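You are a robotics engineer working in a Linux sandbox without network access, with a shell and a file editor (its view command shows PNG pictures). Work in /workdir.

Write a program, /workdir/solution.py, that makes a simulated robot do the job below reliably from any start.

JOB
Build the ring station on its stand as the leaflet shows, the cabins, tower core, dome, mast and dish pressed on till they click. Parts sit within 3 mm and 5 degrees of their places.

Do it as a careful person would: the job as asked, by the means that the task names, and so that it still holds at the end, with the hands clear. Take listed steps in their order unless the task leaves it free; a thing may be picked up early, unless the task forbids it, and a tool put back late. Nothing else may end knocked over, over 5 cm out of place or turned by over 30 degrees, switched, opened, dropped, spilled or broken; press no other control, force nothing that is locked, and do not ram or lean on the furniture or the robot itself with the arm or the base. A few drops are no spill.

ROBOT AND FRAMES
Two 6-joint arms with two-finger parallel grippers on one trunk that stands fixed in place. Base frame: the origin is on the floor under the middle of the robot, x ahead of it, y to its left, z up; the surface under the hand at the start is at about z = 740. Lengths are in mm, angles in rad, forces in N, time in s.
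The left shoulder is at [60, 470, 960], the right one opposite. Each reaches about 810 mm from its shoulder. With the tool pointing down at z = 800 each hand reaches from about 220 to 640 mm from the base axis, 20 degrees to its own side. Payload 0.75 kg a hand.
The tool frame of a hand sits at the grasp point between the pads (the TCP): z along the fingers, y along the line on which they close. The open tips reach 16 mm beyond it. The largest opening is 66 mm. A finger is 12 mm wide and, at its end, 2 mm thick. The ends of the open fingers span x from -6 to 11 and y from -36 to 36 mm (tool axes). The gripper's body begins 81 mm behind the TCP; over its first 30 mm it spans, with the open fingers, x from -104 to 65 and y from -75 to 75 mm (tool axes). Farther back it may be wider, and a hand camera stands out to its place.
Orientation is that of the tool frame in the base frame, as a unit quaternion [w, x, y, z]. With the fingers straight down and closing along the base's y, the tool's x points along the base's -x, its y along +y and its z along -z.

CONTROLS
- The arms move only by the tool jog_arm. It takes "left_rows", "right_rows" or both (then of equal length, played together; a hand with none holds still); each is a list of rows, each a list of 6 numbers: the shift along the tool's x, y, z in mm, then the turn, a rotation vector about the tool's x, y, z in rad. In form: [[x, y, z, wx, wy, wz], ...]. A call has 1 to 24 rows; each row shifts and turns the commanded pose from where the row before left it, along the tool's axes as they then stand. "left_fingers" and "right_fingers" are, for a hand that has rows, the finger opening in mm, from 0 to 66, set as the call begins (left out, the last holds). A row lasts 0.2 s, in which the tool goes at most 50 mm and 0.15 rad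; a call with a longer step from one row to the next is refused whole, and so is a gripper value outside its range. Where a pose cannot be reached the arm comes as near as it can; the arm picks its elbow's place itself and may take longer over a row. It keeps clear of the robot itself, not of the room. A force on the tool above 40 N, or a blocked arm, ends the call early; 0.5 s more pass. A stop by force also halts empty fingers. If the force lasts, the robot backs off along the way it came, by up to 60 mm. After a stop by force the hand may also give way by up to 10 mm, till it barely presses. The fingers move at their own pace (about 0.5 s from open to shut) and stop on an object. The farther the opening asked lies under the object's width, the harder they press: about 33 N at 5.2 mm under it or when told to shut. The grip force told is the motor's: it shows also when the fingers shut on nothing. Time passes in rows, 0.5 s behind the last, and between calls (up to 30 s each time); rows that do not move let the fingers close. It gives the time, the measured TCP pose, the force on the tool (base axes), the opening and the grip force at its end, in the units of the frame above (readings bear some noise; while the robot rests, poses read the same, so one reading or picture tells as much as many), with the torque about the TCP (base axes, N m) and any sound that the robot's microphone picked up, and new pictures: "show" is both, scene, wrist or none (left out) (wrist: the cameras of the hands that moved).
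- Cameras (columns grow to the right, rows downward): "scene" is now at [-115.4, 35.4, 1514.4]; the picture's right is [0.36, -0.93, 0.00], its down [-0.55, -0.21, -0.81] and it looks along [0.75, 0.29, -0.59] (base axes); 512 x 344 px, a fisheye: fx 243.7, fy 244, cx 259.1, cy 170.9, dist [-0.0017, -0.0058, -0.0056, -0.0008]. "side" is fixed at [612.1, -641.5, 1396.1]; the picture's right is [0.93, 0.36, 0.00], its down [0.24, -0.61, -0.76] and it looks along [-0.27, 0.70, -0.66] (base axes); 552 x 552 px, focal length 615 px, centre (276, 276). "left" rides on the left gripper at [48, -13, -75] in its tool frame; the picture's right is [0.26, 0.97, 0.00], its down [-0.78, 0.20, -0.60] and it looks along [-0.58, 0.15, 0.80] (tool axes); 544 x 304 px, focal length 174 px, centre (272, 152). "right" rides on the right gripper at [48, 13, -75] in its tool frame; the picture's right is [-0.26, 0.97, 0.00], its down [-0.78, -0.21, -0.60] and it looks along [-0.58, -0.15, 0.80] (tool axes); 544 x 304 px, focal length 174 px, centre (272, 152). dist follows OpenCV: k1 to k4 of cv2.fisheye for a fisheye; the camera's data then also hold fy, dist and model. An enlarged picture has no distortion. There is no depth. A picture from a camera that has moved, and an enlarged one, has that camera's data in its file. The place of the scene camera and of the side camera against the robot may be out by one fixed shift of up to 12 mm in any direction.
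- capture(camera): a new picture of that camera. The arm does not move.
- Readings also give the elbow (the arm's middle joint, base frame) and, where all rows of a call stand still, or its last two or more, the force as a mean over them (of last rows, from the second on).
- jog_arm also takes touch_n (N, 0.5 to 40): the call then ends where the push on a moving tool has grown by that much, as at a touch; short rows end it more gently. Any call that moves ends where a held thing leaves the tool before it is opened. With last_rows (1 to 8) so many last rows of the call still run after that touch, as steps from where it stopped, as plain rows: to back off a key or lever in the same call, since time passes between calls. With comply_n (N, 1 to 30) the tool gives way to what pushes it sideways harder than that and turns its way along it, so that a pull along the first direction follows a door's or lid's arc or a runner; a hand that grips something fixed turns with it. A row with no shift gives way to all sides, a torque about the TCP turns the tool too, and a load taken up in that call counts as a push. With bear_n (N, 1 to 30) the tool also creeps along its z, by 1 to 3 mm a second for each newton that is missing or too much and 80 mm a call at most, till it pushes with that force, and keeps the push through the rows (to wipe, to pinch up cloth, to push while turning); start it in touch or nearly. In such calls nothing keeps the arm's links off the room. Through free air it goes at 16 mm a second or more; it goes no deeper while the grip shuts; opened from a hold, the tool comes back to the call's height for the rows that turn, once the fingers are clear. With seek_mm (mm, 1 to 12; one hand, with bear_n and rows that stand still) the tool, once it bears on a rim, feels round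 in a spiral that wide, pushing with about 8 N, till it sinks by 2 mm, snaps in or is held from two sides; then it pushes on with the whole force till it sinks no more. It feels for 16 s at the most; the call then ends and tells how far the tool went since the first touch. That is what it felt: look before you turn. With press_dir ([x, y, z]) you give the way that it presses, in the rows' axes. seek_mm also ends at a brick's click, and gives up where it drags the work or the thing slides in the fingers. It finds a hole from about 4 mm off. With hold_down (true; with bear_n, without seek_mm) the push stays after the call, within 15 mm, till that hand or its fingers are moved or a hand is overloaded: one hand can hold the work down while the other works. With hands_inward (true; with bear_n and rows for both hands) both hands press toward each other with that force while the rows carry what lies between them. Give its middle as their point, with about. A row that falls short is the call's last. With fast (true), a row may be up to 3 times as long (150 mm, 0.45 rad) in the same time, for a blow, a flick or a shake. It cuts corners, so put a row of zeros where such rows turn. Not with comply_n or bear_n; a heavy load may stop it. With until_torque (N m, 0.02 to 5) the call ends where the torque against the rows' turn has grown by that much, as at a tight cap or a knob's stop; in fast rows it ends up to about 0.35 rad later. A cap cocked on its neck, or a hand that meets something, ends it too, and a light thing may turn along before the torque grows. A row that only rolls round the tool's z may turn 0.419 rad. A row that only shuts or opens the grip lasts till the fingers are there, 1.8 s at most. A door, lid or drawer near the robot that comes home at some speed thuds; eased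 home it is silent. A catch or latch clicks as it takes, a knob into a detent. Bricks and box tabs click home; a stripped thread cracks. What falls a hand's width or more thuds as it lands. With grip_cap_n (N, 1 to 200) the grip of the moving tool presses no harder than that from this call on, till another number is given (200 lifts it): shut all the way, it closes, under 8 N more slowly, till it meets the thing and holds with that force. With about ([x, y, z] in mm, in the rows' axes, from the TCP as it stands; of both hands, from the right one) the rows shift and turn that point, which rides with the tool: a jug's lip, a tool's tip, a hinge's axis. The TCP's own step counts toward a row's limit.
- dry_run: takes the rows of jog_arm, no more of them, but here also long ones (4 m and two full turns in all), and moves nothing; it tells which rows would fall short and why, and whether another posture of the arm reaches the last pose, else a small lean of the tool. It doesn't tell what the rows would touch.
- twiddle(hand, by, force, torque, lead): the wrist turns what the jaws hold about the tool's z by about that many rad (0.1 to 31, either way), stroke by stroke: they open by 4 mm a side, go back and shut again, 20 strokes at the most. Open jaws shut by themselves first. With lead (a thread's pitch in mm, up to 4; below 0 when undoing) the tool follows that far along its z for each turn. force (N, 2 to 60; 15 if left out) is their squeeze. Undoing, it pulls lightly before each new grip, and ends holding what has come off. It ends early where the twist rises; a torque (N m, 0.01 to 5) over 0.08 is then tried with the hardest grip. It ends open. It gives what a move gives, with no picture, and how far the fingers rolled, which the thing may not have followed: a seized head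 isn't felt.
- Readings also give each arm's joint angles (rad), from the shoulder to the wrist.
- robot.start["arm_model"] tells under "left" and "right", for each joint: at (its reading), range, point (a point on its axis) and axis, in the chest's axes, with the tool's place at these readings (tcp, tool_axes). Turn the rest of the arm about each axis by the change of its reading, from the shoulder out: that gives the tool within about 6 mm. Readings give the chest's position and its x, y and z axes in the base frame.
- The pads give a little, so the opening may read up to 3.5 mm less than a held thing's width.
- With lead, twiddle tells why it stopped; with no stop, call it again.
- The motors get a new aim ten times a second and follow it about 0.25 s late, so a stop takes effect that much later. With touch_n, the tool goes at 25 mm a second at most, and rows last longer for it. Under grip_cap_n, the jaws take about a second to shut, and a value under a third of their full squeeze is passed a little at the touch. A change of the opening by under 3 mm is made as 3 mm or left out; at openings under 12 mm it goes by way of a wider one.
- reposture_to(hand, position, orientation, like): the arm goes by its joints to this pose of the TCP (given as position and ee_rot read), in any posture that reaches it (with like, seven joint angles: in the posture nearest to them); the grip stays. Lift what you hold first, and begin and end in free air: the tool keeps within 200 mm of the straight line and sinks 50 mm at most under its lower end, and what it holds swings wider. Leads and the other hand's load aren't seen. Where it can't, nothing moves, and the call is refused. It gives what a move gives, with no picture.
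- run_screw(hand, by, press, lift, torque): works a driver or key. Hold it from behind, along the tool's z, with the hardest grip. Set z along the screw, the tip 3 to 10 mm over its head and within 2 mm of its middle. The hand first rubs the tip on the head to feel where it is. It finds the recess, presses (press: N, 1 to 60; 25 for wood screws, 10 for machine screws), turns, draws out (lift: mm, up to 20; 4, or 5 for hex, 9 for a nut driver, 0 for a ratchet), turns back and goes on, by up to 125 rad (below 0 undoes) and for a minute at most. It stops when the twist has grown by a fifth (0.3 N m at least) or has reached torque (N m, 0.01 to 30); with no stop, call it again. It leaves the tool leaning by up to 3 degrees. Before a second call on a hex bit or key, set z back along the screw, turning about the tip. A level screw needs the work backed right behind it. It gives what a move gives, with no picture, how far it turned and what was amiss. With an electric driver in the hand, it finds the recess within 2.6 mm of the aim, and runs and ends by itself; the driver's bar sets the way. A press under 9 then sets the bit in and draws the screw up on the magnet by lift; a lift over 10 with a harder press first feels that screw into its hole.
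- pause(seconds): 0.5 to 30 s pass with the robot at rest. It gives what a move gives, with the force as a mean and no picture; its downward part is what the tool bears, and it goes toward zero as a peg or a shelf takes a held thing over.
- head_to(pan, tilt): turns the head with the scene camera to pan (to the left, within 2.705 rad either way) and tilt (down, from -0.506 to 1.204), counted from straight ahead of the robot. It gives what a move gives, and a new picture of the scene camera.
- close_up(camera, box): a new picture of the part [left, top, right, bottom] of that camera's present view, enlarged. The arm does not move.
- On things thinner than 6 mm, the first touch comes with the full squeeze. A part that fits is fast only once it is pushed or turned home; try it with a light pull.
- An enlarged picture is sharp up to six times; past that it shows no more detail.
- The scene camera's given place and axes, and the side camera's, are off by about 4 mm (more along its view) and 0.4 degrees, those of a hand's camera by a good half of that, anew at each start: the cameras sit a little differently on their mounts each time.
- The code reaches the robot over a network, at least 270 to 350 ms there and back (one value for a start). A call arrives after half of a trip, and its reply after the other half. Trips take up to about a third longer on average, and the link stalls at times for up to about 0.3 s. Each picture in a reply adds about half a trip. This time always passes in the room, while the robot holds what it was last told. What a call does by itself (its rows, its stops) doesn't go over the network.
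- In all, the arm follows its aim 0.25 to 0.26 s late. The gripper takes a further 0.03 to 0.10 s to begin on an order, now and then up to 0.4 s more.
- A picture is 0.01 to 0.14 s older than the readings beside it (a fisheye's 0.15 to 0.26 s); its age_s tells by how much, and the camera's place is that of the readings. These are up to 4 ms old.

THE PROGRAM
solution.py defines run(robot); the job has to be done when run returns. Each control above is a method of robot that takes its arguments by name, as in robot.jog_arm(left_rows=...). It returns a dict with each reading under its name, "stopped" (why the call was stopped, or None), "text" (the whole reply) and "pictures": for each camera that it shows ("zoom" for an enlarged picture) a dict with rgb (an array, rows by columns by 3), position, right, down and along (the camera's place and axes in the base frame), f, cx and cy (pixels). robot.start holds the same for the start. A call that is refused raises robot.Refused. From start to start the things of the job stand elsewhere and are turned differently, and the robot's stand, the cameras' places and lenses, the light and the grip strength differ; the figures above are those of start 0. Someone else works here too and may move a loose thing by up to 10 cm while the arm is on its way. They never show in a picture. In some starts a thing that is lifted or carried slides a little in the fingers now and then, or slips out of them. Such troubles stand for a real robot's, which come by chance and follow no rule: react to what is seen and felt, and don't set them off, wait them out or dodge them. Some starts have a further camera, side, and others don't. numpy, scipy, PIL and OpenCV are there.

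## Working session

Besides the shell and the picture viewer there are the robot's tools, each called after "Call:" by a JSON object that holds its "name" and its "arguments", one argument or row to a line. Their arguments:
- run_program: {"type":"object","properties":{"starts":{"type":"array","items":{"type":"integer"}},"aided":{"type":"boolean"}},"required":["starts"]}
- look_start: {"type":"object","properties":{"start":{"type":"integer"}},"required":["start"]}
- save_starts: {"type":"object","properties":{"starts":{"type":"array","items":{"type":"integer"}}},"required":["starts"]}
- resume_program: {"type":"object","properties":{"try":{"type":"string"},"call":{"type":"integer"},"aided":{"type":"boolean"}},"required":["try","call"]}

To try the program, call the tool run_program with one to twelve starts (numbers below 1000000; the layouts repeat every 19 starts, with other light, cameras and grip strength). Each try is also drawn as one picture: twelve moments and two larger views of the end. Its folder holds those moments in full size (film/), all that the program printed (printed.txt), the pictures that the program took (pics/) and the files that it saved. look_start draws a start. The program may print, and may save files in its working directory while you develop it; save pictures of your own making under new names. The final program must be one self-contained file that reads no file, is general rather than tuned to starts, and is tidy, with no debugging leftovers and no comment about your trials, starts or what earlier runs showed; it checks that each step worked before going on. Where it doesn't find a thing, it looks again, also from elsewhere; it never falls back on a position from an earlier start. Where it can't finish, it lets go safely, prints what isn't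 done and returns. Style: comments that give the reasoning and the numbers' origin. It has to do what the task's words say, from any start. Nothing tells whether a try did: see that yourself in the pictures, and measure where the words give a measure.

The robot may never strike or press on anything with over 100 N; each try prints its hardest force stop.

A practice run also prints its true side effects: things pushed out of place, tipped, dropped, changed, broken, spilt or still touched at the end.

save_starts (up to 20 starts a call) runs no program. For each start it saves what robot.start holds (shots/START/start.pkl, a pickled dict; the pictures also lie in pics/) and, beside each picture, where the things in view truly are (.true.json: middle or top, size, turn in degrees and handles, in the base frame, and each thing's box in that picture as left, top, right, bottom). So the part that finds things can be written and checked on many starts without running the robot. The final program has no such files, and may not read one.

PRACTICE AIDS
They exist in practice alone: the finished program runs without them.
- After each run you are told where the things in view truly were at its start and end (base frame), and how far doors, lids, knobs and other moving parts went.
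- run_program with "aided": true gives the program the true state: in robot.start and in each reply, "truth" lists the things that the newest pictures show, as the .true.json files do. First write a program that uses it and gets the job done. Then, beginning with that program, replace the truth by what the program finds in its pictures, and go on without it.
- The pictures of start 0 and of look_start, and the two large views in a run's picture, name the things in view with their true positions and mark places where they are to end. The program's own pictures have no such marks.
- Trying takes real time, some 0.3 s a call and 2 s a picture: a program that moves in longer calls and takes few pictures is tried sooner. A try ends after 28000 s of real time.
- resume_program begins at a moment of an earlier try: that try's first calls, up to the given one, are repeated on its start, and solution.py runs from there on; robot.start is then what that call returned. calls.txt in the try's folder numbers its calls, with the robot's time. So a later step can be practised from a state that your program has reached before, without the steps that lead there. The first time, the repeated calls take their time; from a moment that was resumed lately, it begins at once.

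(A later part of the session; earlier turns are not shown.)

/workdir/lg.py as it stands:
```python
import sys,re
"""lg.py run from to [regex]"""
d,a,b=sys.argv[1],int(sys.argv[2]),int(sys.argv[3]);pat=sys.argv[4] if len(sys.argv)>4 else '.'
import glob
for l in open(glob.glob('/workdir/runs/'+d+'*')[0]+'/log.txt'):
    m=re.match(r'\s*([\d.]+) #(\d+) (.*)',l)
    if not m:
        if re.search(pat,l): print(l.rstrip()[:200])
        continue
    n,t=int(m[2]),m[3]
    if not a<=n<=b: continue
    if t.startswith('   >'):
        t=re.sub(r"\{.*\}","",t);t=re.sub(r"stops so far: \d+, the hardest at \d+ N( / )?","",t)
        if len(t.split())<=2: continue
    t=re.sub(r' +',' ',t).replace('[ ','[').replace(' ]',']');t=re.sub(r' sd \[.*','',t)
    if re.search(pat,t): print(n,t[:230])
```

```bash
cd /workdir; for s in 9 7 4; do echo == $s; python3 lg.py 025_start$s 60 9999 'TROUBLE|Trace|pick|heard|set down|placed|end cpu|left the' | cut -c1-130; done
```

```text
== 9
84 pick left segment cost 1.3 lean 20 width 17 skew [0. 0. 0.] [451.18 253.37 749.08] 
122 placed segment match 0.93 n 391 [-0.66 0.1 1.91 0.01 -1.49 0.01]
126 pick left segment cost 1.9 lean 21 width 17 skew [0. 0. 0.] [389.88 265.54 748.3] 
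164 placed segment match 0.94 n 484 [-0.17 0.05 1.32 0.29 -0.64 -0.22]
169 pick left segment cost 4.7 lean 35 width 17 skew [0. 0. 0.] [638.53 151.74 744.09] 
212 placed segment match 0.91 n 359 [-0.43 0.09 1.31 0.32 -2.62 -0.07]
217 pick left segment cost 6.7 lean 14 width 17 skew [0. 0. 0.] [336.15 347.52 743.27] relay
241 set down segment [-2.41 1.31 -13.36 0.22 0.56 -1.17]
249 TROUBLE the segment is not where it was
259 TROUBLE no hand can take the segment
269 pick right segment cost 0.8 lean 7 width 17 skew [0. 0. 0.] [393.81 4.82 789.78] 
304 placed segment match 0.94 n 333 [0.08 0.08 1.08 -1.06 -2.8 0.16]
304 TROUBLE no hand can take the segment
317 TROUBLE the segment is not where it was
328 TROUBLE no hand can take the segment
334 TROUBLE no hand can take the segment
334 end cpu 175 mem 295
== 7
86 pick left segment cost 2.4 lean 29 width 17 skew [0. 0. 0.] [431.44 202.48 749.32] 
126 placed segment match 0.92 n 412 [-0.15 0.11 0.31 -0.04 -0.92 0.1]
131 pick left segment cost 2.7 lean 35 width 17 skew [0. 0. 0.] [556.28 253.62 750.18] 
171 placed segment match 0.89 n 448 [-0.65 -0.42 -0.65 -0.04 1.1 -0.18]
176 pick left segment cost 3.2 lean 29 width 17 skew [0. 0. 0.] [482.42 188.22 748.76] 
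179 TROUBLE the segment has moved
193 pick left segment cost 3.2 lean 29 width 17 skew [0. 0. 0.] [437.05 169.41 748.75] 
234 placed segment match 0.95 n 402 [-0.6 0.08 0.48 0.09 0.52 -0.08]
238 pick left segment cost 20.9 lean 35 width 17 skew [0. 0. -34.38] [710.41 274.06 744.93] relay
261 set down segment [-0.32 0.27 -0.59 0.06 0.02 -0.18]
270 pick right segment cost 2.0 lean 21 width 17 skew [0. 0. 0.] [413.09 16.61 743.23] 
288 TROUBLE the stand is not where it was
323 placed segment match 0.97 n 422 [0.2 0.22 0.94 -0.4 -0.54 0.29]
329 pick left cabin cost 1.3 lean 21 width 41.5 skew [0. 0. 0.] [405.46 116.91 750.31] 
360  > reposture_to heard: snap
364 placed cabin clicked match 0.88 n 405 [-0.28 -0.68 1.62 -1.32 1.56 -0.26]
368 pick left cabin cost 1.7 lean 29 width 19.7 skew [0. 0. 0.] [559.01 175.09 748.39] 
402  > reposture_to heard: snap
406 placed cabin clicked match 0.85 n 500 [-0.81 0.02 1.19 0.53 4.03 -0.27]
411 pick left cabin cost 6.3 lean 28 width 19.7 skew [0. 0. 0.] [599.8 114.74 750.76] relay
427 set down cabin [-0.69 1.96 -0.49 0.35 0.14 0.11]
436 pick right cabin cost 0.7 lean 15 width 19.7 skew [0. 0. 0.] [401.59 27.76 745.03] 
464  > reposture_to heard: snap
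468 placed cabin clicked match 0.63 n 349 [-0.22 0.8 -0.45 3.32 0.02 -0.13]
476 pick left cabin cost 7.7 lean 7 width 19.7 skew [0. 0. 0.] [506.95 94.53 749.12] relay
494 set down cabin [-1.47 2.47 -1.11 0.47 0.47 0.37]
503 pick right cabin cost 2.2 lean 35 width 41.5 skew [0. 0. 0.] [402.79 119.42 750.57] 
535  > reposture_to heard: snap
539 placed cabin clicked match 0.86 n 449 [-0.13 -0.07 1.4 0.1 -2.14 -0.05]
544 pick right core cost 3.3 lean 27 width 28 skew [0. 0. 0.] [562.84 -224.65 753.06] 
586 placed core match 0.68 n 259 [0.02 -0.14 7.58 -11.52 1.8 0.11]
603 placed core match 0.73 n 223 [2.34 3.08 8.44 -6.68 -3.49 -0.51]
619 placed core match 0.41 n 166 [1.4 2.31 -4.51 -3.56 -3.37 -0.01]
619 TROUBLE the core is not in its place
632 TROUBLE the core is not where it was
645 TROUBLE the core is not where it was
654 TROUBLE no hand can take the core
654 end cpu 83 mem 303
== 4
85 pick right segment cost 2.1 lean 35 width 17 skew [0. 0. 0.] [384.48 117.95 749.34] 
120 placed segment match 0.94 n 474 [-0.54 0.36 0.68 -0.43 0.05 0.28]
124 pick right segment cost 3.2 lean 35 width 17 skew [0. 0. 0.] [298.7 131.07 749.7] 
159 placed segment match 0.94 n 396 [-0.18 -0.08 0.96 0.48 -2.27 -0.1]
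163 pick right segment cost 5.5 lean 35 width 17 skew [0. 0. 0.] [438.96 102.92 749.58] 
196 placed segment match 0.96 n 484 [-0.1 -0.01 1.27 -0.68 -0.6 0.07]
203 pick left segment cost 7.6 lean 15 width 17 skew [0. 0. 0.] [595.26 170.74 744.55] relay
222 set down segment [-0.44 0.53 -1.43 0.18 0.29 0.26]
231 pick right segment cost 1.6 lean 21 width 17 skew [0. 0. 0.] [349.17 106. 748.46] 
266 placed segment match 0.99 n 456 [-0.1 -0.34 0.87 0.04 -0.26 -0.06]
270 pick right cabin cost 1.5 lean 14 width 19.7 skew [0. 0. 0.] [293.2 17.61 750.28] 
300  > reposture_to heard: snap
304 placed cabin clicked match 0.80 n 500 [-0.28 -0.21 1.23 0.11 0.22 -0.31]
309 pick right cabin cost 0.7 lean 21 width 19.7 skew [0. 0. 0.] [424.81 14.72 750.36] 
343  > reposture_to heard: snap
347 placed cabin clicked match 0.91 n 386 [0.92 -0.28 1.89 0.36 -3.1 -0.41]
351 pick right cabin cost 1.4 lean 14 width 41.5 skew [0. 0. 0.] [350.48 36.71 750.5] 
409  > jog_arm heard: snap
411 placed cabin clicked match 0.86 n 394 [-0.89 -0.37 1.96 0.04 4.15 0.86]
417 pick left cabin cost 2.9 lean 34 width 41.5 skew [0. 0. 0.] [485.84 10.34 751.44] 
447  > reposture_to heard: snap
451 placed cabin clicked match 0.92 n 456 [-0.12 -0.16 1.16 0.29 1.24 0.35]
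457 pick right core cost 10.7 lean 0 width 28 skew [0. 0. 0.] [446.34 -367.83 752.2] relay
474 set down core [-0.02 0.11 0.32 -0.01 0.26 -0.09]
480 pick right core cost 6.2 lean 42 width 28 skew [0. 0. 0.] [361.31 -440.95 753.98] 
514  > reposture_to heard: snap
518 placed core clicked match 0.74 n 370 [0.03 0.13 -0.1 0.22 0.18 -0.4]
522 pick right deck cost 0.7 lean 6 width 50 skew [0. 0. 0.] [418.23 -430.45 747.33] 
556 placed deck match 0.95 n 255 [0.17 0. 0.42 -0.37 2.18 0.67]
560 pick right dome cost 1.5 lean 0 width 34 skew [0. 0. 0.] [362.02 -335.3 746.84] 
591  > reposture_to heard: snap
595 placed dome clicked match 1.00 n 133 [-0.11 -0.01 0.78 0.1 0.18 0.22]
600 pick right mast cost 3.9 lean 28 width 9.6 skew [0. 0. 0.] [365.72 -376.15 748.75] 
633  > reposture_to heard: snap
637 placed mast clicked match 0.72 n 236 [-1.06 0.29 1.17 -0.28 -0.34 0.19]
641 pick right dish cost 0.6 lean 21 width 36 skew [0. 0. 0.] [316.75 -476.57 756.75] 
670  > reposture_to heard: snap
674 placed dish clicked match 0.88 n 335 [-0.07 -0.11 0.72 -0.19 0.33 -0.04]
678 pick right panel cost 0.6 lean 14 width 4 skew [0. 0. 0.] [495.16 -341.16 807.22] 
711 placed panel match 0.85 n 277 [0.72 -0.23 15.57 2.48 3.21 -0.79]
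725 placed panel match 0.81 n 425 [0.38 -2.17 4.79 -0.86 0.99 6.25]
740 placed panel match 0.77 n 426 [0.21 -2.54 9.65 -1.37 -1.16 7.7]
744 pick right panel cost 0.7 lean 3 width 4 skew [0. 0. 0.] [493.96 -433.32 805.84] 
784 placed panel match 0.79 n 412 [-0.04 -0. 3.14 0.77 -0.88 -3.31]
800 placed panel match 0.60 n 426 [0.5 -1.99 0.19 2.63 -0.48 4.]
812 placed segment match 0.81 n 324 [-0.07 -0.1 0.41 -0.63 -0.78 -0.46]
812 placed segment match 0.79 n 381 [-0.09 -0.13 0.04 0.27 -0.97 -0.21]
812 placed segment match 0.89 n 317 [0.04 -0.01 0.06 0.21 -1.45 -0.32]
812 placed segment match 0.65 n 267 [0.18 -0.31 -0.31 -0.53 -1.06 -0.04]
812 placed cabin clicked match 0.77 n 338 [0.17 -0.5 0.71 -0.94 -0.98 -0.61]
812 placed cabin clicked match 0.56 n 429 [-0.26 -0.22 0.6 -0.96 -0.72 -0.38]
812 placed cabin clicked match 0.57 n 457 [-0.17 0.1 -0.38 0.74 1.19 0.32]
812 placed cabin clicked match 0.60 n 407 [-0.36 0.11 0.36 -0.45 0.36 -0.49]
812 placed core clicked match 0.51 n 118 [-0.02 -0.32 -2.37 -0.25 -3.79 -0.87]
812 placed deck match 0.70 n 227 [-0.19 0.72 0.48 2.21 -0.3 -0.19]
812 placed dome clicked match 0.89 n 127 [-0.06 0.01 0.34 -1.12 0.33 0.36]
812 placed mast clicked match 0.70 n 90 [-0.04 -0.52 -1.46 -3.79 0.52 -0.49]
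812 placed dish clicked match 0.67 n 400 [-0.03 -0.26 -0.25 -0.62 0.14 -0.56]
812 placed panel match 0.66 n 661 [-0.21 -0.07 0.29 2.03 0.52 -0.22]
812 placed panel match 0.58 n 628 [3.78 2.99 -1.65 8.41 -12.59 -1.83]
814 end cpu 73 mem 295
```

```bash
cd /workdir; wc -l src/*.py; cat src/h_build.py
```

```text
   196 src/a_geo.py
   121 src/b_models.py
   297 src/c_vis.py
   277 src/d_arm.py
   369 src/e_scene.py
   365 src/f_plan.py
   191 src/g_job.py
   525 src/h_build.py
  2341 total
from g_job import *

# ---------------------------------------------------------------------------------------------
# Taking parts and fitting them
# ---------------------------------------------------------------------------------------------

# Forces (N) tried in turn on a part that has to click. The arm stops itself at a reading of 40 N.
CLICK_FORCES = (8, 12, 16, 20, 24, 28)
# Where a part that won't go on is tried next (mm along and across the camera's line of sight). The chamfers
# catch it from about 1.5 mm off.
RETRIES = [(0, 0), (0, 0), (1.4, 0), (-1.4, 0), (0, 1.4), (0, -1.4), (2.8, 0), (-2.8, 0)]
DEGREES = np.array([1, 1, 1, 57.3, 57.3, 57.3])     #DEBUG


def ball(centre, radius):
    return centre + radius * np.r_[EYE, -EYE]


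class Held:
    """A part in a hand. P is its pose in the tool's frame, and usual where it is expected to stay."""

    def __init__(self, thing, grasp, source, P):
        self.thing, self.kind, self.grasp, self.width, self.source = thing, thing.kind, grasp, grasp.width, source
        self.P = self.usual = P
        self.deliveries = 0


class Handler(Workplace):
    """The single operations: taking a part, setting it down, fitting it, pressing it home."""

    def __init__(self, robot):
        super().__init__(robot)
        self.planner = Planner(self.scene, self.arms)
        self.lost_at = None       # where the hand was when it last missed a part

    def look_at(self, arm, thing):
        view = arm.look(np.r_[thing.points(), ball(thing.centre, thing.kind.radius * .6 + 12)])
        return view.variant(cover=self.scene.beside(thing))

    def inspect(self, arm, thing):
        """Finds a part and its surroundings exactly with the hand's camera."""
        kind, scene = thing.kind, self.scene
        if thing.place is not None:
            self.find_station(arm)
            return
        scene.refresh(arm.look(ball(thing.centre, 85)))
        view, fixed = self.look_at(arm, thing), scene.holder_of(kind, thing.T) is not None

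        def refine(T):
            """Lying flat is the rule; a tilt, as on a tray's rim, has to be borne out clearly better."""
            flat = scene.resting(kind, T)
            cov = doubt(flat, (4, 4, .8), (1, 1, 2 if fixed else 8))
            fit = Fit(kind.shape, [view], locate(kind.shape, view, flat, cov, 10, rad([0] if fixed else [-10, 0, 10])).T, cov)
            if not fixed:
                cov = doubt(flat, (4, 4, 3), (7, 7, 8))
                tilted = Fit(kind.shape, [view], fit.T, cov, Fit(kind.shape, [view], fit.T, cov).T, 1)
                fit = tilted if tilted.match > fit.match + .06 else fit
            return fit

        def worth(fit):
            return fit.match * fit.count / (fit.count + 20) * (norm(carry(fit.T, kind.middle) - thing.centre) < 30)
        fit = refine(thing.T)
        if worth(fit) < .62 and not fixed:       # the survey may have mistaken how it lies
            small = view.shrunk(1.4 * norm(thing.centre - view.camera[:3, 3]) / view.f)
            guesses = sorted(scene.candidates(small, kind, small.project(thing.centre), kind.rests), key=lambda t: -t.merit)
            fit = max([fit] + [refine(t.T) for t in guesses[:3]], key=worth)
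        say('inspect', kind.name, 'match %.2f n %d' % (fit.match, fit.count), carry(fit.T, kind.middle) - thing.centre, 'tilt %.1f' % np.degrees(angle(fit.T[:3, 2], UP)), show=(view, [(kind.shape, fit.T)] + [(t.kind.shape, t.T) for t in scene.trays + scene.loose if t is not thing]))    #DEBUG
        if worth(fit) < .45:
            scene.forget(thing)
            scene.phantoms.append(thing)
            self.lost_at = thing.centre
            raise Trouble(f'the {kind.name} is not where it was')
        thing.T = fit.T

    def look_pose(self, arm, T):
        """Backed off from a grasp, so that the part shows above the fingers in the picture."""
        space = Space(self.scene)
        for lift, back in ((0, 75), (20, 75), (40, 50), (70, 50), (70, 20), (110, 50), (110, 0)):
            L = arm.within_reach(shift(0, 0, lift) @ T @ shift(0, 0, -back))
            q = arm.joints_for(L)
            if space.gap(L, 0, 66, False) > 15 and self.lowest(arm, L) > TABLE + 45 and arm.plate_gap(L, q) > 10 and q[4] > LOW[4]:
                break
        return L

    def approach(self, plan):
        """Looks at the part and plans again with what shows. Gives None if another move may now be better."""
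        arm, thing = plan.arm, plan.thing
        for _ in range(3):
            planned = plan.tool
            self.travel(arm, self.look_pose(arm, planned), 66)
            self.inspect(arm, thing)
            again = self.planner.move(thing, arm)
            if again is None or again.cost > plan.cost + 6 and thing.looks < 2:
                thing.looks += 1
                return None
            plan = again
            if not differ(planned, plan.tool, 25, 30):
                break
        return plan

    def pick(self, plan):
        arm, thing, kind, grasp, T = plan.arm, plan.thing, plan.thing.kind, plan.grasp, plan.tool
        say('pick', arm.name, kind.name, 'cost %.1f' % plan.cost, 'lean %.0f' % np.degrees(angle(T[:3, 2], -UP)), 'width', grasp.width, 'skew', np.degrees(turn_of(grasp.skew)), carry(T, TIP), 'relay' if plan.place is None else '')    #DEBUG
        arm.line(arm.within_reach(shift(0, 0, 24) @ T), 20, opening=grasp.opening)
        arm.settle(shift(0, 0, 18) @ T, TIP, (1.2, 1.2, 3, .02, .02, .02), 2)
        # A last look, since the part may have been moved while the hand came down.
        view = self.look_at(arm, thing)
        fit = Fit(kind.shape, [view], thing.T, doubt(thing.T, (1.5, 1.5, .7), 1.5))
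        say('second', 'match %.2f n %d' % (fit.match, fit.count), fit.T[:3, 3] - thing.T[:3, 3], show=(view, [(kind.shape, fit.T)]))    #DEBUG
        if fit.count > 40 and fit.match < .35:
            raise Trouble(f'the {kind.name} has moved')
        moved = shift(*carry(fit.T, kind.middle) - thing.centre) if fit.count > 40 and fit.match > .6 else pose()
        T = moved @ T
        thing.failed.append((arm, grasp))       # until it proves otherwise
        arm.settle(shift(0, 0, 16) @ T, TIP, (.8, .8, 3, .02, .02, .02), 2)
        arm.line(shift(0, 0, 2) @ T, 6)
        if arm.miss(T, TIP)[2] > -8:
            arm.settle(T, TIP, (.8, .8, .7, .025, .025, .025), 3)
        say('at grasp', arm.miss(T, TIP) * DEGREES, arm.force)    #DEBUG
        if arm.miss(T, TIP)[2] < -3:
            raise Trouble(f'something keeps the hand from the {kind.name}')
        # The closing fingers centre the part between them.
        P = inv(arm.tool()) @ moved @ plan.source @ grasp.skew
        P[1, 3] -= carry(P @ grasp.G, TIP)[1]
        arm.grip(0)
        say('gripped', arm.opening)    #DEBUG
        if not -4 < arm.opening - grasp.width < 2.5:
            self.let_go(arm, grasp.opening)
            raise Trouble(f'the {kind.name} was not caught')
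        thing.relays += thing.place is not None
        self.scene.forget(thing)
        arm.held = Held(thing, grasp, moved @ plan.source, P)
        arm.line(arm.within_reach(shift(0, 0, 35) @ arm.tool()), 6)
        self.still_held(arm)
        self.tray_stayed(arm)
        thing.failed.pop()

    def tray_stayed(self, arm):
        """A part that binds on its peg or in its holder takes the light tray with it; then it is put back."""
        for tray in self.scene.trays:
            if tray.kind.name == 'tower_tray' and (np.abs(inv(tray.T) @ arm.held.source)[:2, 3] < tray.kind.half[:2]).all():
                view = arm.look(tray.points()).variant(cover=self.scene.solids() + [(arm.held.kind.shape, arm.tool() @ arm.held.P)])
                lying = Fit(tray.kind.shape, [view], tray.T, doubt(tray.T, (4, 4, .7), (.2, .2, 2)))
                say('tray', 'match %.2f n %d' % (lying.match, lying.count), apart(tray.T, lying.T) * DEGREES, show=(view, [(tray.kind.shape, lying.T)]))    #DEBUG

    def let_go(self, arm, opening):
        arm.held = None
        arm.grip(opening)
        arm.rise(45, 12)

    def still_held(self, arm):
        if arm.opening < max(1, arm.held.width - 4):
            name, arm.held, self.lost_at = arm.held.kind.name, None, arm.tool()[:3, 3]
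            raise Trouble(f'the {name} slipped out')

    def see_held(self, arm, view):
        """Measures how the part sits in the fingers. The pads leave it little freedom but to slide and swing between them."""
        held, inside = arm.held, view.variant(arm.eye)
        self.still_held(arm)

        def fit_near(P):
            return Fit(held.kind.shape, [inside], P, doubt(P, (2, .5, 2), (1.5, 4, 1.5)))
        fit = fit_near(held.usual)
        if fit.match < .6:
            for a in rad(np.arange(-45, 46, 9)):
                swung = shift(*TIP - 4 * UP) @ about_y(a) @ shift(*4 * UP - TIP) @ held.usual
                other = fit_near(sweep(held.kind.shape, swung, inside, view.f / 12)[1])
                if other.match > max(.6, fit.match + .05) and other.count > fit.count / 2:
                    fit = other
        if fit.match > .5 and differ(held.usual, fit.T, 2, 4):
            held.usual = fit.T
            fit = fit_near(held.usual)
        say('held', 'match %.2f n %d' % (fit.match, fit.count), np.kron(np.eye(2), held.P[:3, :3]) @ apart(held.P, fit.T) * DEGREES, show=(inside, [(held.kind.shape, fit.T)]) if fit.match < .7 else None)    #DEBUG
        if fit.match > .4:
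            held.P = fit.T

    def see_station(self, arm, view, T, mm, degrees, without=None):
        """The station's pose as this picture has it, or None. It takes up what calibration has left of the arm's errors."""
        cover = [(arm.held.kind.shape, view.tool @ arm.held.P)] if arm.held else []
        cover += [(without.kind.shape, T @ without.place)] if without else []
        shape = self.scene.station_without(without) if without else self.scene.station
        cov = doubt(T, (mm, mm, .7), (.15, .15, degrees)) + doubt_from(T, view.tool, .6, .25)
        fit = Fit(shape, [view.variant(cover=cover)], T, cov)
        say('station', 'match %.2f n %d' % (fit.match, fit.count), apart(T, fit.T) * DEGREES, show=(view.variant(cover=cover), [(shape, fit.T)] + cover))    #DEBUG
        return fit.T if fit.match > .5 and fit.count > 60 else None

    def hover(self, arm, T):
        """Goes to a pose near T that is above the whole station, and backed off so that the fingers hide little of it."""
        for back in (35, 0):
            H = T @ shift(0, 0, -back)
            H = arm.within_reach(shift(0, 0, max(0, self.skyline() - 7 - self.lowest(arm, H))) @ H)
            q = arm.joints_for(H)
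            if q[4] > LOW[4] and arm.plate_gap(H, q) > 10:
                break
        self.travel(arm, H)

    def find_station(self, arm, without=None):
        """The station's pose, seen from the hover."""
        stand = self.see_station(arm, arm.look(self.scene.stand.points(), 1.1), self.scene.stand.T, 3, 1.5, without)
        if stand is None:
            raise Trouble('the stand is not where it was')
        self.scene.move_stand(stand)
        return stand

    def come_down(self, arm, T):
        """From the hover across to straight above T, then down to it."""
        height = arm.tool()[2, 3] - T[2, 3]
        if height > 3 and norm(arm.tool()[:2, 3] - T[:2, 3]) > 6:
            arm.line(arm.within_reach(shift(0, 0, height) @ T), 15)
        arm.line(T, 12)

    def deliver(self, plan):
        """Brings the held part where the plan says, planning anew if it has slid in the fingers."""
        arm, held = plan.arm, plan.arm.held
        held.deliveries += 1
        for _ in range(3):
            before = held.P
            if plan.place is None:
                self.travel(arm, shift(0, 0, 35) @ plan.target @ plan.grasp.G)
            else:
                self.hover(arm, shift(0, 0, held.kind.entry + 12) @ plan.target @ inv(held.P))
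            self.see_held(arm, arm.look(carry(arm.tool() @ held.P, held.kind.skin), 1.5))
            if not differ(before, held.P, 4, 6):
                break
            plan = self.planner.onward(arm, plan.place is not None)
        self.set_down(arm, plan) if plan.place is None else self.fit_in(arm, plan)

    def set_down(self, arm, plan):
        held = arm.held
        P = inv(plan.grasp.G) if differ(inv(plan.grasp.G), held.P, 4, 6) else held.P
        T, foot = plan.target @ inv(P), carry(P, held.kind.middle)
        arm.line(shift(0, 0, 8) @ T, 8)
        arm.settle(shift(0, 0, 5) @ T, foot, (2, 2, 1.5, .015, .015, .05), 2)
        arm.line(shift(0, 0, -1) @ T, 3)
        self.still_held(arm)
        say('set down', held.kind.name, arm.miss(T, foot) * DEGREES)    #DEBUG
        held.thing.T = shift(*-arm.miss(T, foot)[:2], 0) @ plan.target
        held.thing.relays += 1
        self.scene.loose.append(held.thing)
        self.let_go(arm, held.width + 2 * RELEASE)

    def line_up(self, arm, place, rough, offset):
        """Holds the part just over its pegs, and corrects by sight till it is in line. Gives the tool's pose with it seated."""
        held, kind, stand = arm.held, arm.held.kind, rough
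        within = np.array([.3, .3, 1, .008, .008, .05 if kind.symmetry == ROUND else .35 / kind.radius])

        def seat():
            return shift(*offset) @ stand @ place @ inv(held.P)
        self.come_down(arm, shift(0, 0, kind.entry + 8) @ seat())
        for height in (4, 3, 3, 3):
            arm.settle(shift(0, 0, kind.entry + height) @ seat(), held.P[:3, 3], within, 3)
            view = arm.look(np.r_[carry(arm.tool() @ held.P, kind.skin), ball(carry(stand @ place, kind.entry * UP), 30)], 1.15)
            self.see_held(arm, view)
            seen = self.see_station(arm, view, rough, 1.2, .7)
            stand = stand if seen is None else seen
            miss = arm.miss(shift(0, 0, kind.entry + height) @ seat(), held.P[:3, 3])
            say('miss', miss * DEGREES)    #DEBUG
            if norm(miss[:2]) < 1.5 and norm(miss[3:5]) < .03:
                break
        arm.settle(shift(0, 0, kind.entry + 2.5) @ seat(), held.P[:3, 3], within, 4)
        say('lined up', arm.miss(shift(0, 0, kind.entry + 2.5) @ seat(), held.P[:3, 3]) * DEGREES)    #DEBUG
        return seat()

    def lower(self, arm, seat, heights, forces):
        """Steps down through these heights over the seat. Where the part sticks it is pushed; False if it stays stuck."""
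        kind, foot = arm.held.kind, arm.held.P[:3, 3]
        within = np.array([.3, .3, .6, .008, .008, .05 if kind.symmetry == ROUND else .35 / kind.radius])

        def height():
            return -arm.miss(seat, foot)[2]
        for goal in heights:
            if height() > goal + .5:
                arm.step(shift(0, 0, goal) @ seat, foot, within, free=False)
                say('lowered', goal, arm.miss(seat, foot) * DEGREES, arm.force)    #DEBUG
        for force in forces:
            if height() < heights[-1] + 1.3:
                break
            arm.bear(shift(0, 0, height()) @ seat, foot, -force * UP)
            say('pushed', force, arm.miss(seat, foot) * DEGREES, arm.force)    #DEBUG
        return height() < heights[-1] + 1.3

    def press(self, arm, T, point, forces):
        """Bears down with that point of the tool, at about T, ever harder until a click is heard."""
        clicks = arm.clicks
        # The ring overhangs the stand's foot by 20 mm; a push that slants inward there keeps it from tipping.
        out = (carry(T, point) - self.scene.stand.T[:3, 3]) * (1, 1, 0)
        way = -UP - .18 * unit(out) * (norm(out) > 60)
        for force in forces:
            height = -arm.miss(T, point)[2]
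            if arm.clicks > clicks or height < -4:
                break
            arm.bear(shift(0, 0, height) @ T, point, force * way)
            say('pressed', force, arm.miss(T, point) * DEGREES, arm.force)    #DEBUG
        arm.bear(shift(0, 0, -arm.miss(T, point)[2]) @ T, point, 0 * way)
        say('relaxed', arm.miss(T, point) * DEGREES, arm.force)    #DEBUG

    def fit_in(self, arm, plan):
        """Lines the held part up with its place, lowers it onto its pegs and presses it home."""
        scene, held, kind, thing = self.scene, arm.held, arm.held.kind, arm.held.thing
        place, clicks = inv(scene.stand.T) @ plan.target, arm.clicks
        for k, (along, across) in enumerate(RETRIES):
            if k % 2 == 0:
                if k:
                    self.hover(arm, arm.tool())
                stand = self.find_station(arm)
            ahead = unit(arm.tool()[:3, :3] @ SIGHT * (1, 1, 0))
            seat = self.line_up(arm, place, stand, along * ahead + across * np.cross(UP, ahead))
            if self.lower(arm, seat, kind.entry + np.array([1, -1.5, -4.5]), (3, 6)):
                break
            arm.line(shift(0, 0, kind.entry + 10) @ seat, 5)
        else:
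            thing.failed.append((arm, held.grasp))
            raise Trouble(f'the {kind.name} would not go on')
        scene.put_on(thing, plan.place)
        try:
            # From here on the pegs tell where the part has to go.
            foot = held.P[:3, 3]
            seat = shift(*-arm.miss(seat, foot)[:2], 0) @ seat
            end = 3 if kind.clicks else .5
            self.lower(arm, seat, np.r_[np.arange(kind.entry - 8, end + 1.5, -4), end], (5, 10))
            if arm.clicks == clicks:
                self.press(arm, seat, foot, CLICK_FORCES if kind.clicks else (4,))
        finally:
            self.let_go(arm, held.width + 2 * RELEASE)
            thing.clicked = arm.clicks > clicks
        self.check_fitted(arm, thing)

    def fit_seated(self, views, thing):
        """Fits a part on its pegs, at any height. views are pairs of a picture and the station's pose in it."""
        kind, others = thing.kind, self.scene.station_without(thing)
        views = [v.variant(inv(stand) @ v.camera, [(others, pose())]) for v, stand in views]
        fits = [Fit(kind.shape, views, shift(0, 0, z) @ thing.place, doubt(thing.place, (.8, .8, 2.5), 2)) for z in np.arange(0, kind.entry, 5)]
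        fit = max(fits, key=lambda f: f.score)
        say('placed', kind.name, 'clicked' * thing.clicked, 'match %.2f n %d' % (fit.match, fit.count), apart(thing.place, fit.T) * DEGREES, show=(views[0], [(kind.shape, fit.T)]) if len(views) == 1 else None)    #DEBUG
        return fit

    def check_fitted(self, arm, thing):
        """Looks whether a part is on its pegs, and whether it is all the way down."""
        scene, kind = self.scene, thing.kind
        view = arm.look(np.r_[thing.points(), ball(thing.centre, 45)], 1.2)
        stand = self.see_station(arm, view, scene.stand.T, 2, 1, thing)
        fit = self.fit_seated([(view, scene.stand.T if stand is None else stand)], thing)
        if fit.match < .45 and not thing.clicked:
            scene.forget(thing)
            self.lost_at = thing.centre
            raise Trouble(f'the {kind.name} is not in its place')
        thing.high = max(0, fit.T[2, 3] - thing.place[2, 3])
        thing.home = thing.clicked or thing.high < 2 and not kind.clicks

    def press_home(self, thing):
        """Presses on top of a part that is on its pegs but hasn't clicked or gone right down."""
        thing.pushes += 1
        plan = self.planner.pressing(thing)
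        if plan is None:
            raise Trouble(f'the {thing.kind.name} cannot be pressed on')
        arm, place = plan.arm, inv(self.scene.stand.T) @ plan.target
        self.hover(arm, shift(0, 0, thing.high + 12) @ plan.target @ plan.grasp.G)
        arm.grip(plan.grasp.width)
        clicks, T = arm.clicks, self.find_station(arm, thing) @ place @ plan.grasp.G
        self.come_down(arm, shift(0, 0, thing.high + 8) @ T)
        arm.settle(shift(0, 0, thing.high + 3) @ T, TIP, (.4, .4, 1, .02, .02, .03))
        arm.line(shift(0, 0, -1) @ T, 2)
        self.press(arm, T, TIP, CLICK_FORCES if thing.kind.clicks else (5, 10))
        thing.clicked = thing.clicked or arm.clicks > clicks
        arm.rise(45, 12)
        arm.grip(40)
        self.check_fitted(arm, thing)


class Builder(Handler):
    """Decides what to do next from what is known, and takes stock anew after any trouble."""

    MOST_TROUBLES, MOST_MOVES = 30, 120

    def __init__(self, robot):
        super().__init__(robot)
        self.scanned = False        # whether the hands have looked over the table since a part was last missed
        self.reviewed = False       # whether they have looked the station over since it last changed
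        self.pops = 0

    def take_stock(self):
        """Gets the hands out of the way and surveys the table."""
        for arm in self.arms:
            if not arm.parked and self.lowest(arm, arm.tool()) < (self.skyline() - 10):
                arm.command(arm.q - arm.lag(arm.q).mean(0))
                arm.rise(40, 10)
            if arm.held:
                self.still_held(arm)
        self.clear_view()
        if self.scene.stand is None:
            self.scene.first_survey()
        elif any(arm.held for arm in self.arms):
            self.scene.move_stand(self.scene.stand_seen())
        else:
            self.scene.survey()
            self.scanned = self.scanned and not self.scene.lacks()

    def search(self, everywhere):
        """Scans the trays, and while parts are lacking, the place where one was missed and the table round the stand."""
        scene = self.scene
        spots = [t.centre for t in scene.trays] + [scene.stand.centre + (x, y, 0) for x in (-60, 60) for y in (-60, 60)][::1 if everywhere else 3]
        for k, spot in enumerate([self.lost_at] * (self.lost_at is not None) + spots):
            if scene.lacks() or not scene.built and k < len(scene.trays):
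                self.scan(self.arms[int(spot[1] < scene.stand.centre[1])], np.r_[spot[:2], TABLE])
        self.scanned, self.lost_at = True, None

    def seek(self, kind):
        """Looks farther afield for a kind of part that hasn't been found."""
        self.scene.phantoms = self.scene.phantoms[len(self.scene.phantoms) // 2 + 1:]
        self.clear_view()
        self.scene.survey(ALL_TILES, 400)
        self.search(True)
        if not any(t.kind is kind for t in self.scene.loose):
            raise Trouble(f'no {kind.name} is to be seen')

    def review(self):
        """Looks the station over with both hands' cameras. What is gone has to be found again, and what stands high pressed."""
        scene, views = self.scene, []
        for arm in self.arms:
            tools = self.lookouts(arm, scene.stand.T[:3, 3] + 90 * UP, 200, 260, 30)
            if tools:
                self.travel(arm, max(tools, key=lambda T: angle((T @ arm.eye)[:3, 3] - scene.stand.centre, UP) - .2 * arm.strain(T)), 66)
                view = arm.look(carry(scene.stand.T, scene.station.ends.reshape(-1, 3)), 1.1)
                stand = self.see_station(arm, view, scene.stand.T, 3, 1.5)
                views += [(view, stand)] * (stand is not None)
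        if not views:
            raise Trouble('the station is not where it was')
        for thing in scene.built[:]:
            fit = self.fit_seated(views, thing)
            high = fit.T[2, 3] - thing.place[2, 3]
            if fit.count > 80 and fit.match < .3:
                scene.forget(thing)
                self.scanned = False
            elif fit.count > 80 and fit.match > .55 and high > 2.5:
                thing.high, thing.home = high, False
        self.reviewed = True

    def advance(self):
        """Does the next thing that is needed; False when nothing is left."""
        scene, kind = self.scene, self.scene.due()
        uncalibrated, holding = ([a for a in self.arms if test(a)] for test in (lambda a: not a.calibrated, lambda a: a.held))
        unpressed = [t for t in scene.built if not t.home and t.pushes < 2]
        things = [t for t in scene.loose if t.kind is kind]
        if uncalibrated:
            self.calibrate(uncalibrated[0])
        elif holding:
            self.deliver(self.planner.onward(holding[0], holding[0].held.deliveries < 4))
        elif sum(arm.pops for arm in self.arms) > self.pops:
            # Something has popped off. Whatever is still on its pegs and open from above is pressed again.
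            self.review()
            self.pops, clicking = sum(arm.pops for arm in self.arms), [t for t in scene.built if t.kind.clicks]
            for thing in [t for t in clicking if t.kind.name == 'cabin'] + clicking[-1:]:
                thing.home, thing.pushes = False, 1
        elif unpressed:
            self.press_home(unpressed[0])
        elif kind is None and self.reviewed:
            return False
        elif kind is None:
            self.review()
        elif not self.scanned:
            self.search(False)
        elif not things:
            self.seek(kind)
        else:
            self.checkpoint(kind.name)    #DEBUG
            self.fetch(things)
        return True

    def fetch(self, things):
        """One move toward fitting one of the things. If none is found, the fingers may next brush past their neighbours."""
        plan = self.planner.plan(things)
        if plan is None or plan.thing.looks > 4:
            self.planner.least = max(self.planner.least - 1.5, -5.5)
            self.scanned = False
            if plan is None:
                raise Trouble(f'no hand can take the {things[0].kind.name}')
        plan = self.approach(plan)
        if plan:
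            self.pick(plan)
            self.planner.least, self.reviewed = -1., False
            self.deliver(plan)

    def build(self):
        upset, troubles = self.scene.stand is None, 0
        for _ in range(self.MOST_MOVES):
            try:
                if upset:
                    self.take_stock()
                upset = False
                if not self.advance():
                    break
            except (Trouble, self.robot.Refused) as trouble:
                say('TROUBLE', trouble)    #DEBUG
                upset, troubles = True, troubles + 1
                if troubles == self.MOST_TROUBLES:
                    break

    def finish(self):
        """Sets down what is still held and takes the hands away."""
        for arm in self.arms * 3:
            try:
                if arm.held:
                    self.deliver(self.planner.onward(arm, False))
                if not arm.parked and self.lowest(arm, arm.tool()) < self.skyline() - 10:
                    arm.rise(40, 10)
                self.park(arm)
            except (Trouble, self.robot.Refused) as trouble:
                say('TROUBLE', trouble)    #DEBUG
                continue

    def undone(self):
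        lines = [f'{len(self.scene.open_places(KINDS[name]))} {name} not fitted' for name, _ in STEPS if self.scene.open_places(KINDS[name])]
        return lines + [f'a {t.kind.name} has not gone home' for t in self.scene.built if not t.home]

    def checkpoint(self, name):    #DEBUG
        pass    #DEBUG


def run(robot):
    builder = Builder(robot)
    try:
        builder.build()
    finally:
        builder.finish()
    print('Not done: ' + '; '.join(builder.undone()) if builder.undone() else 'The station is built.')
```

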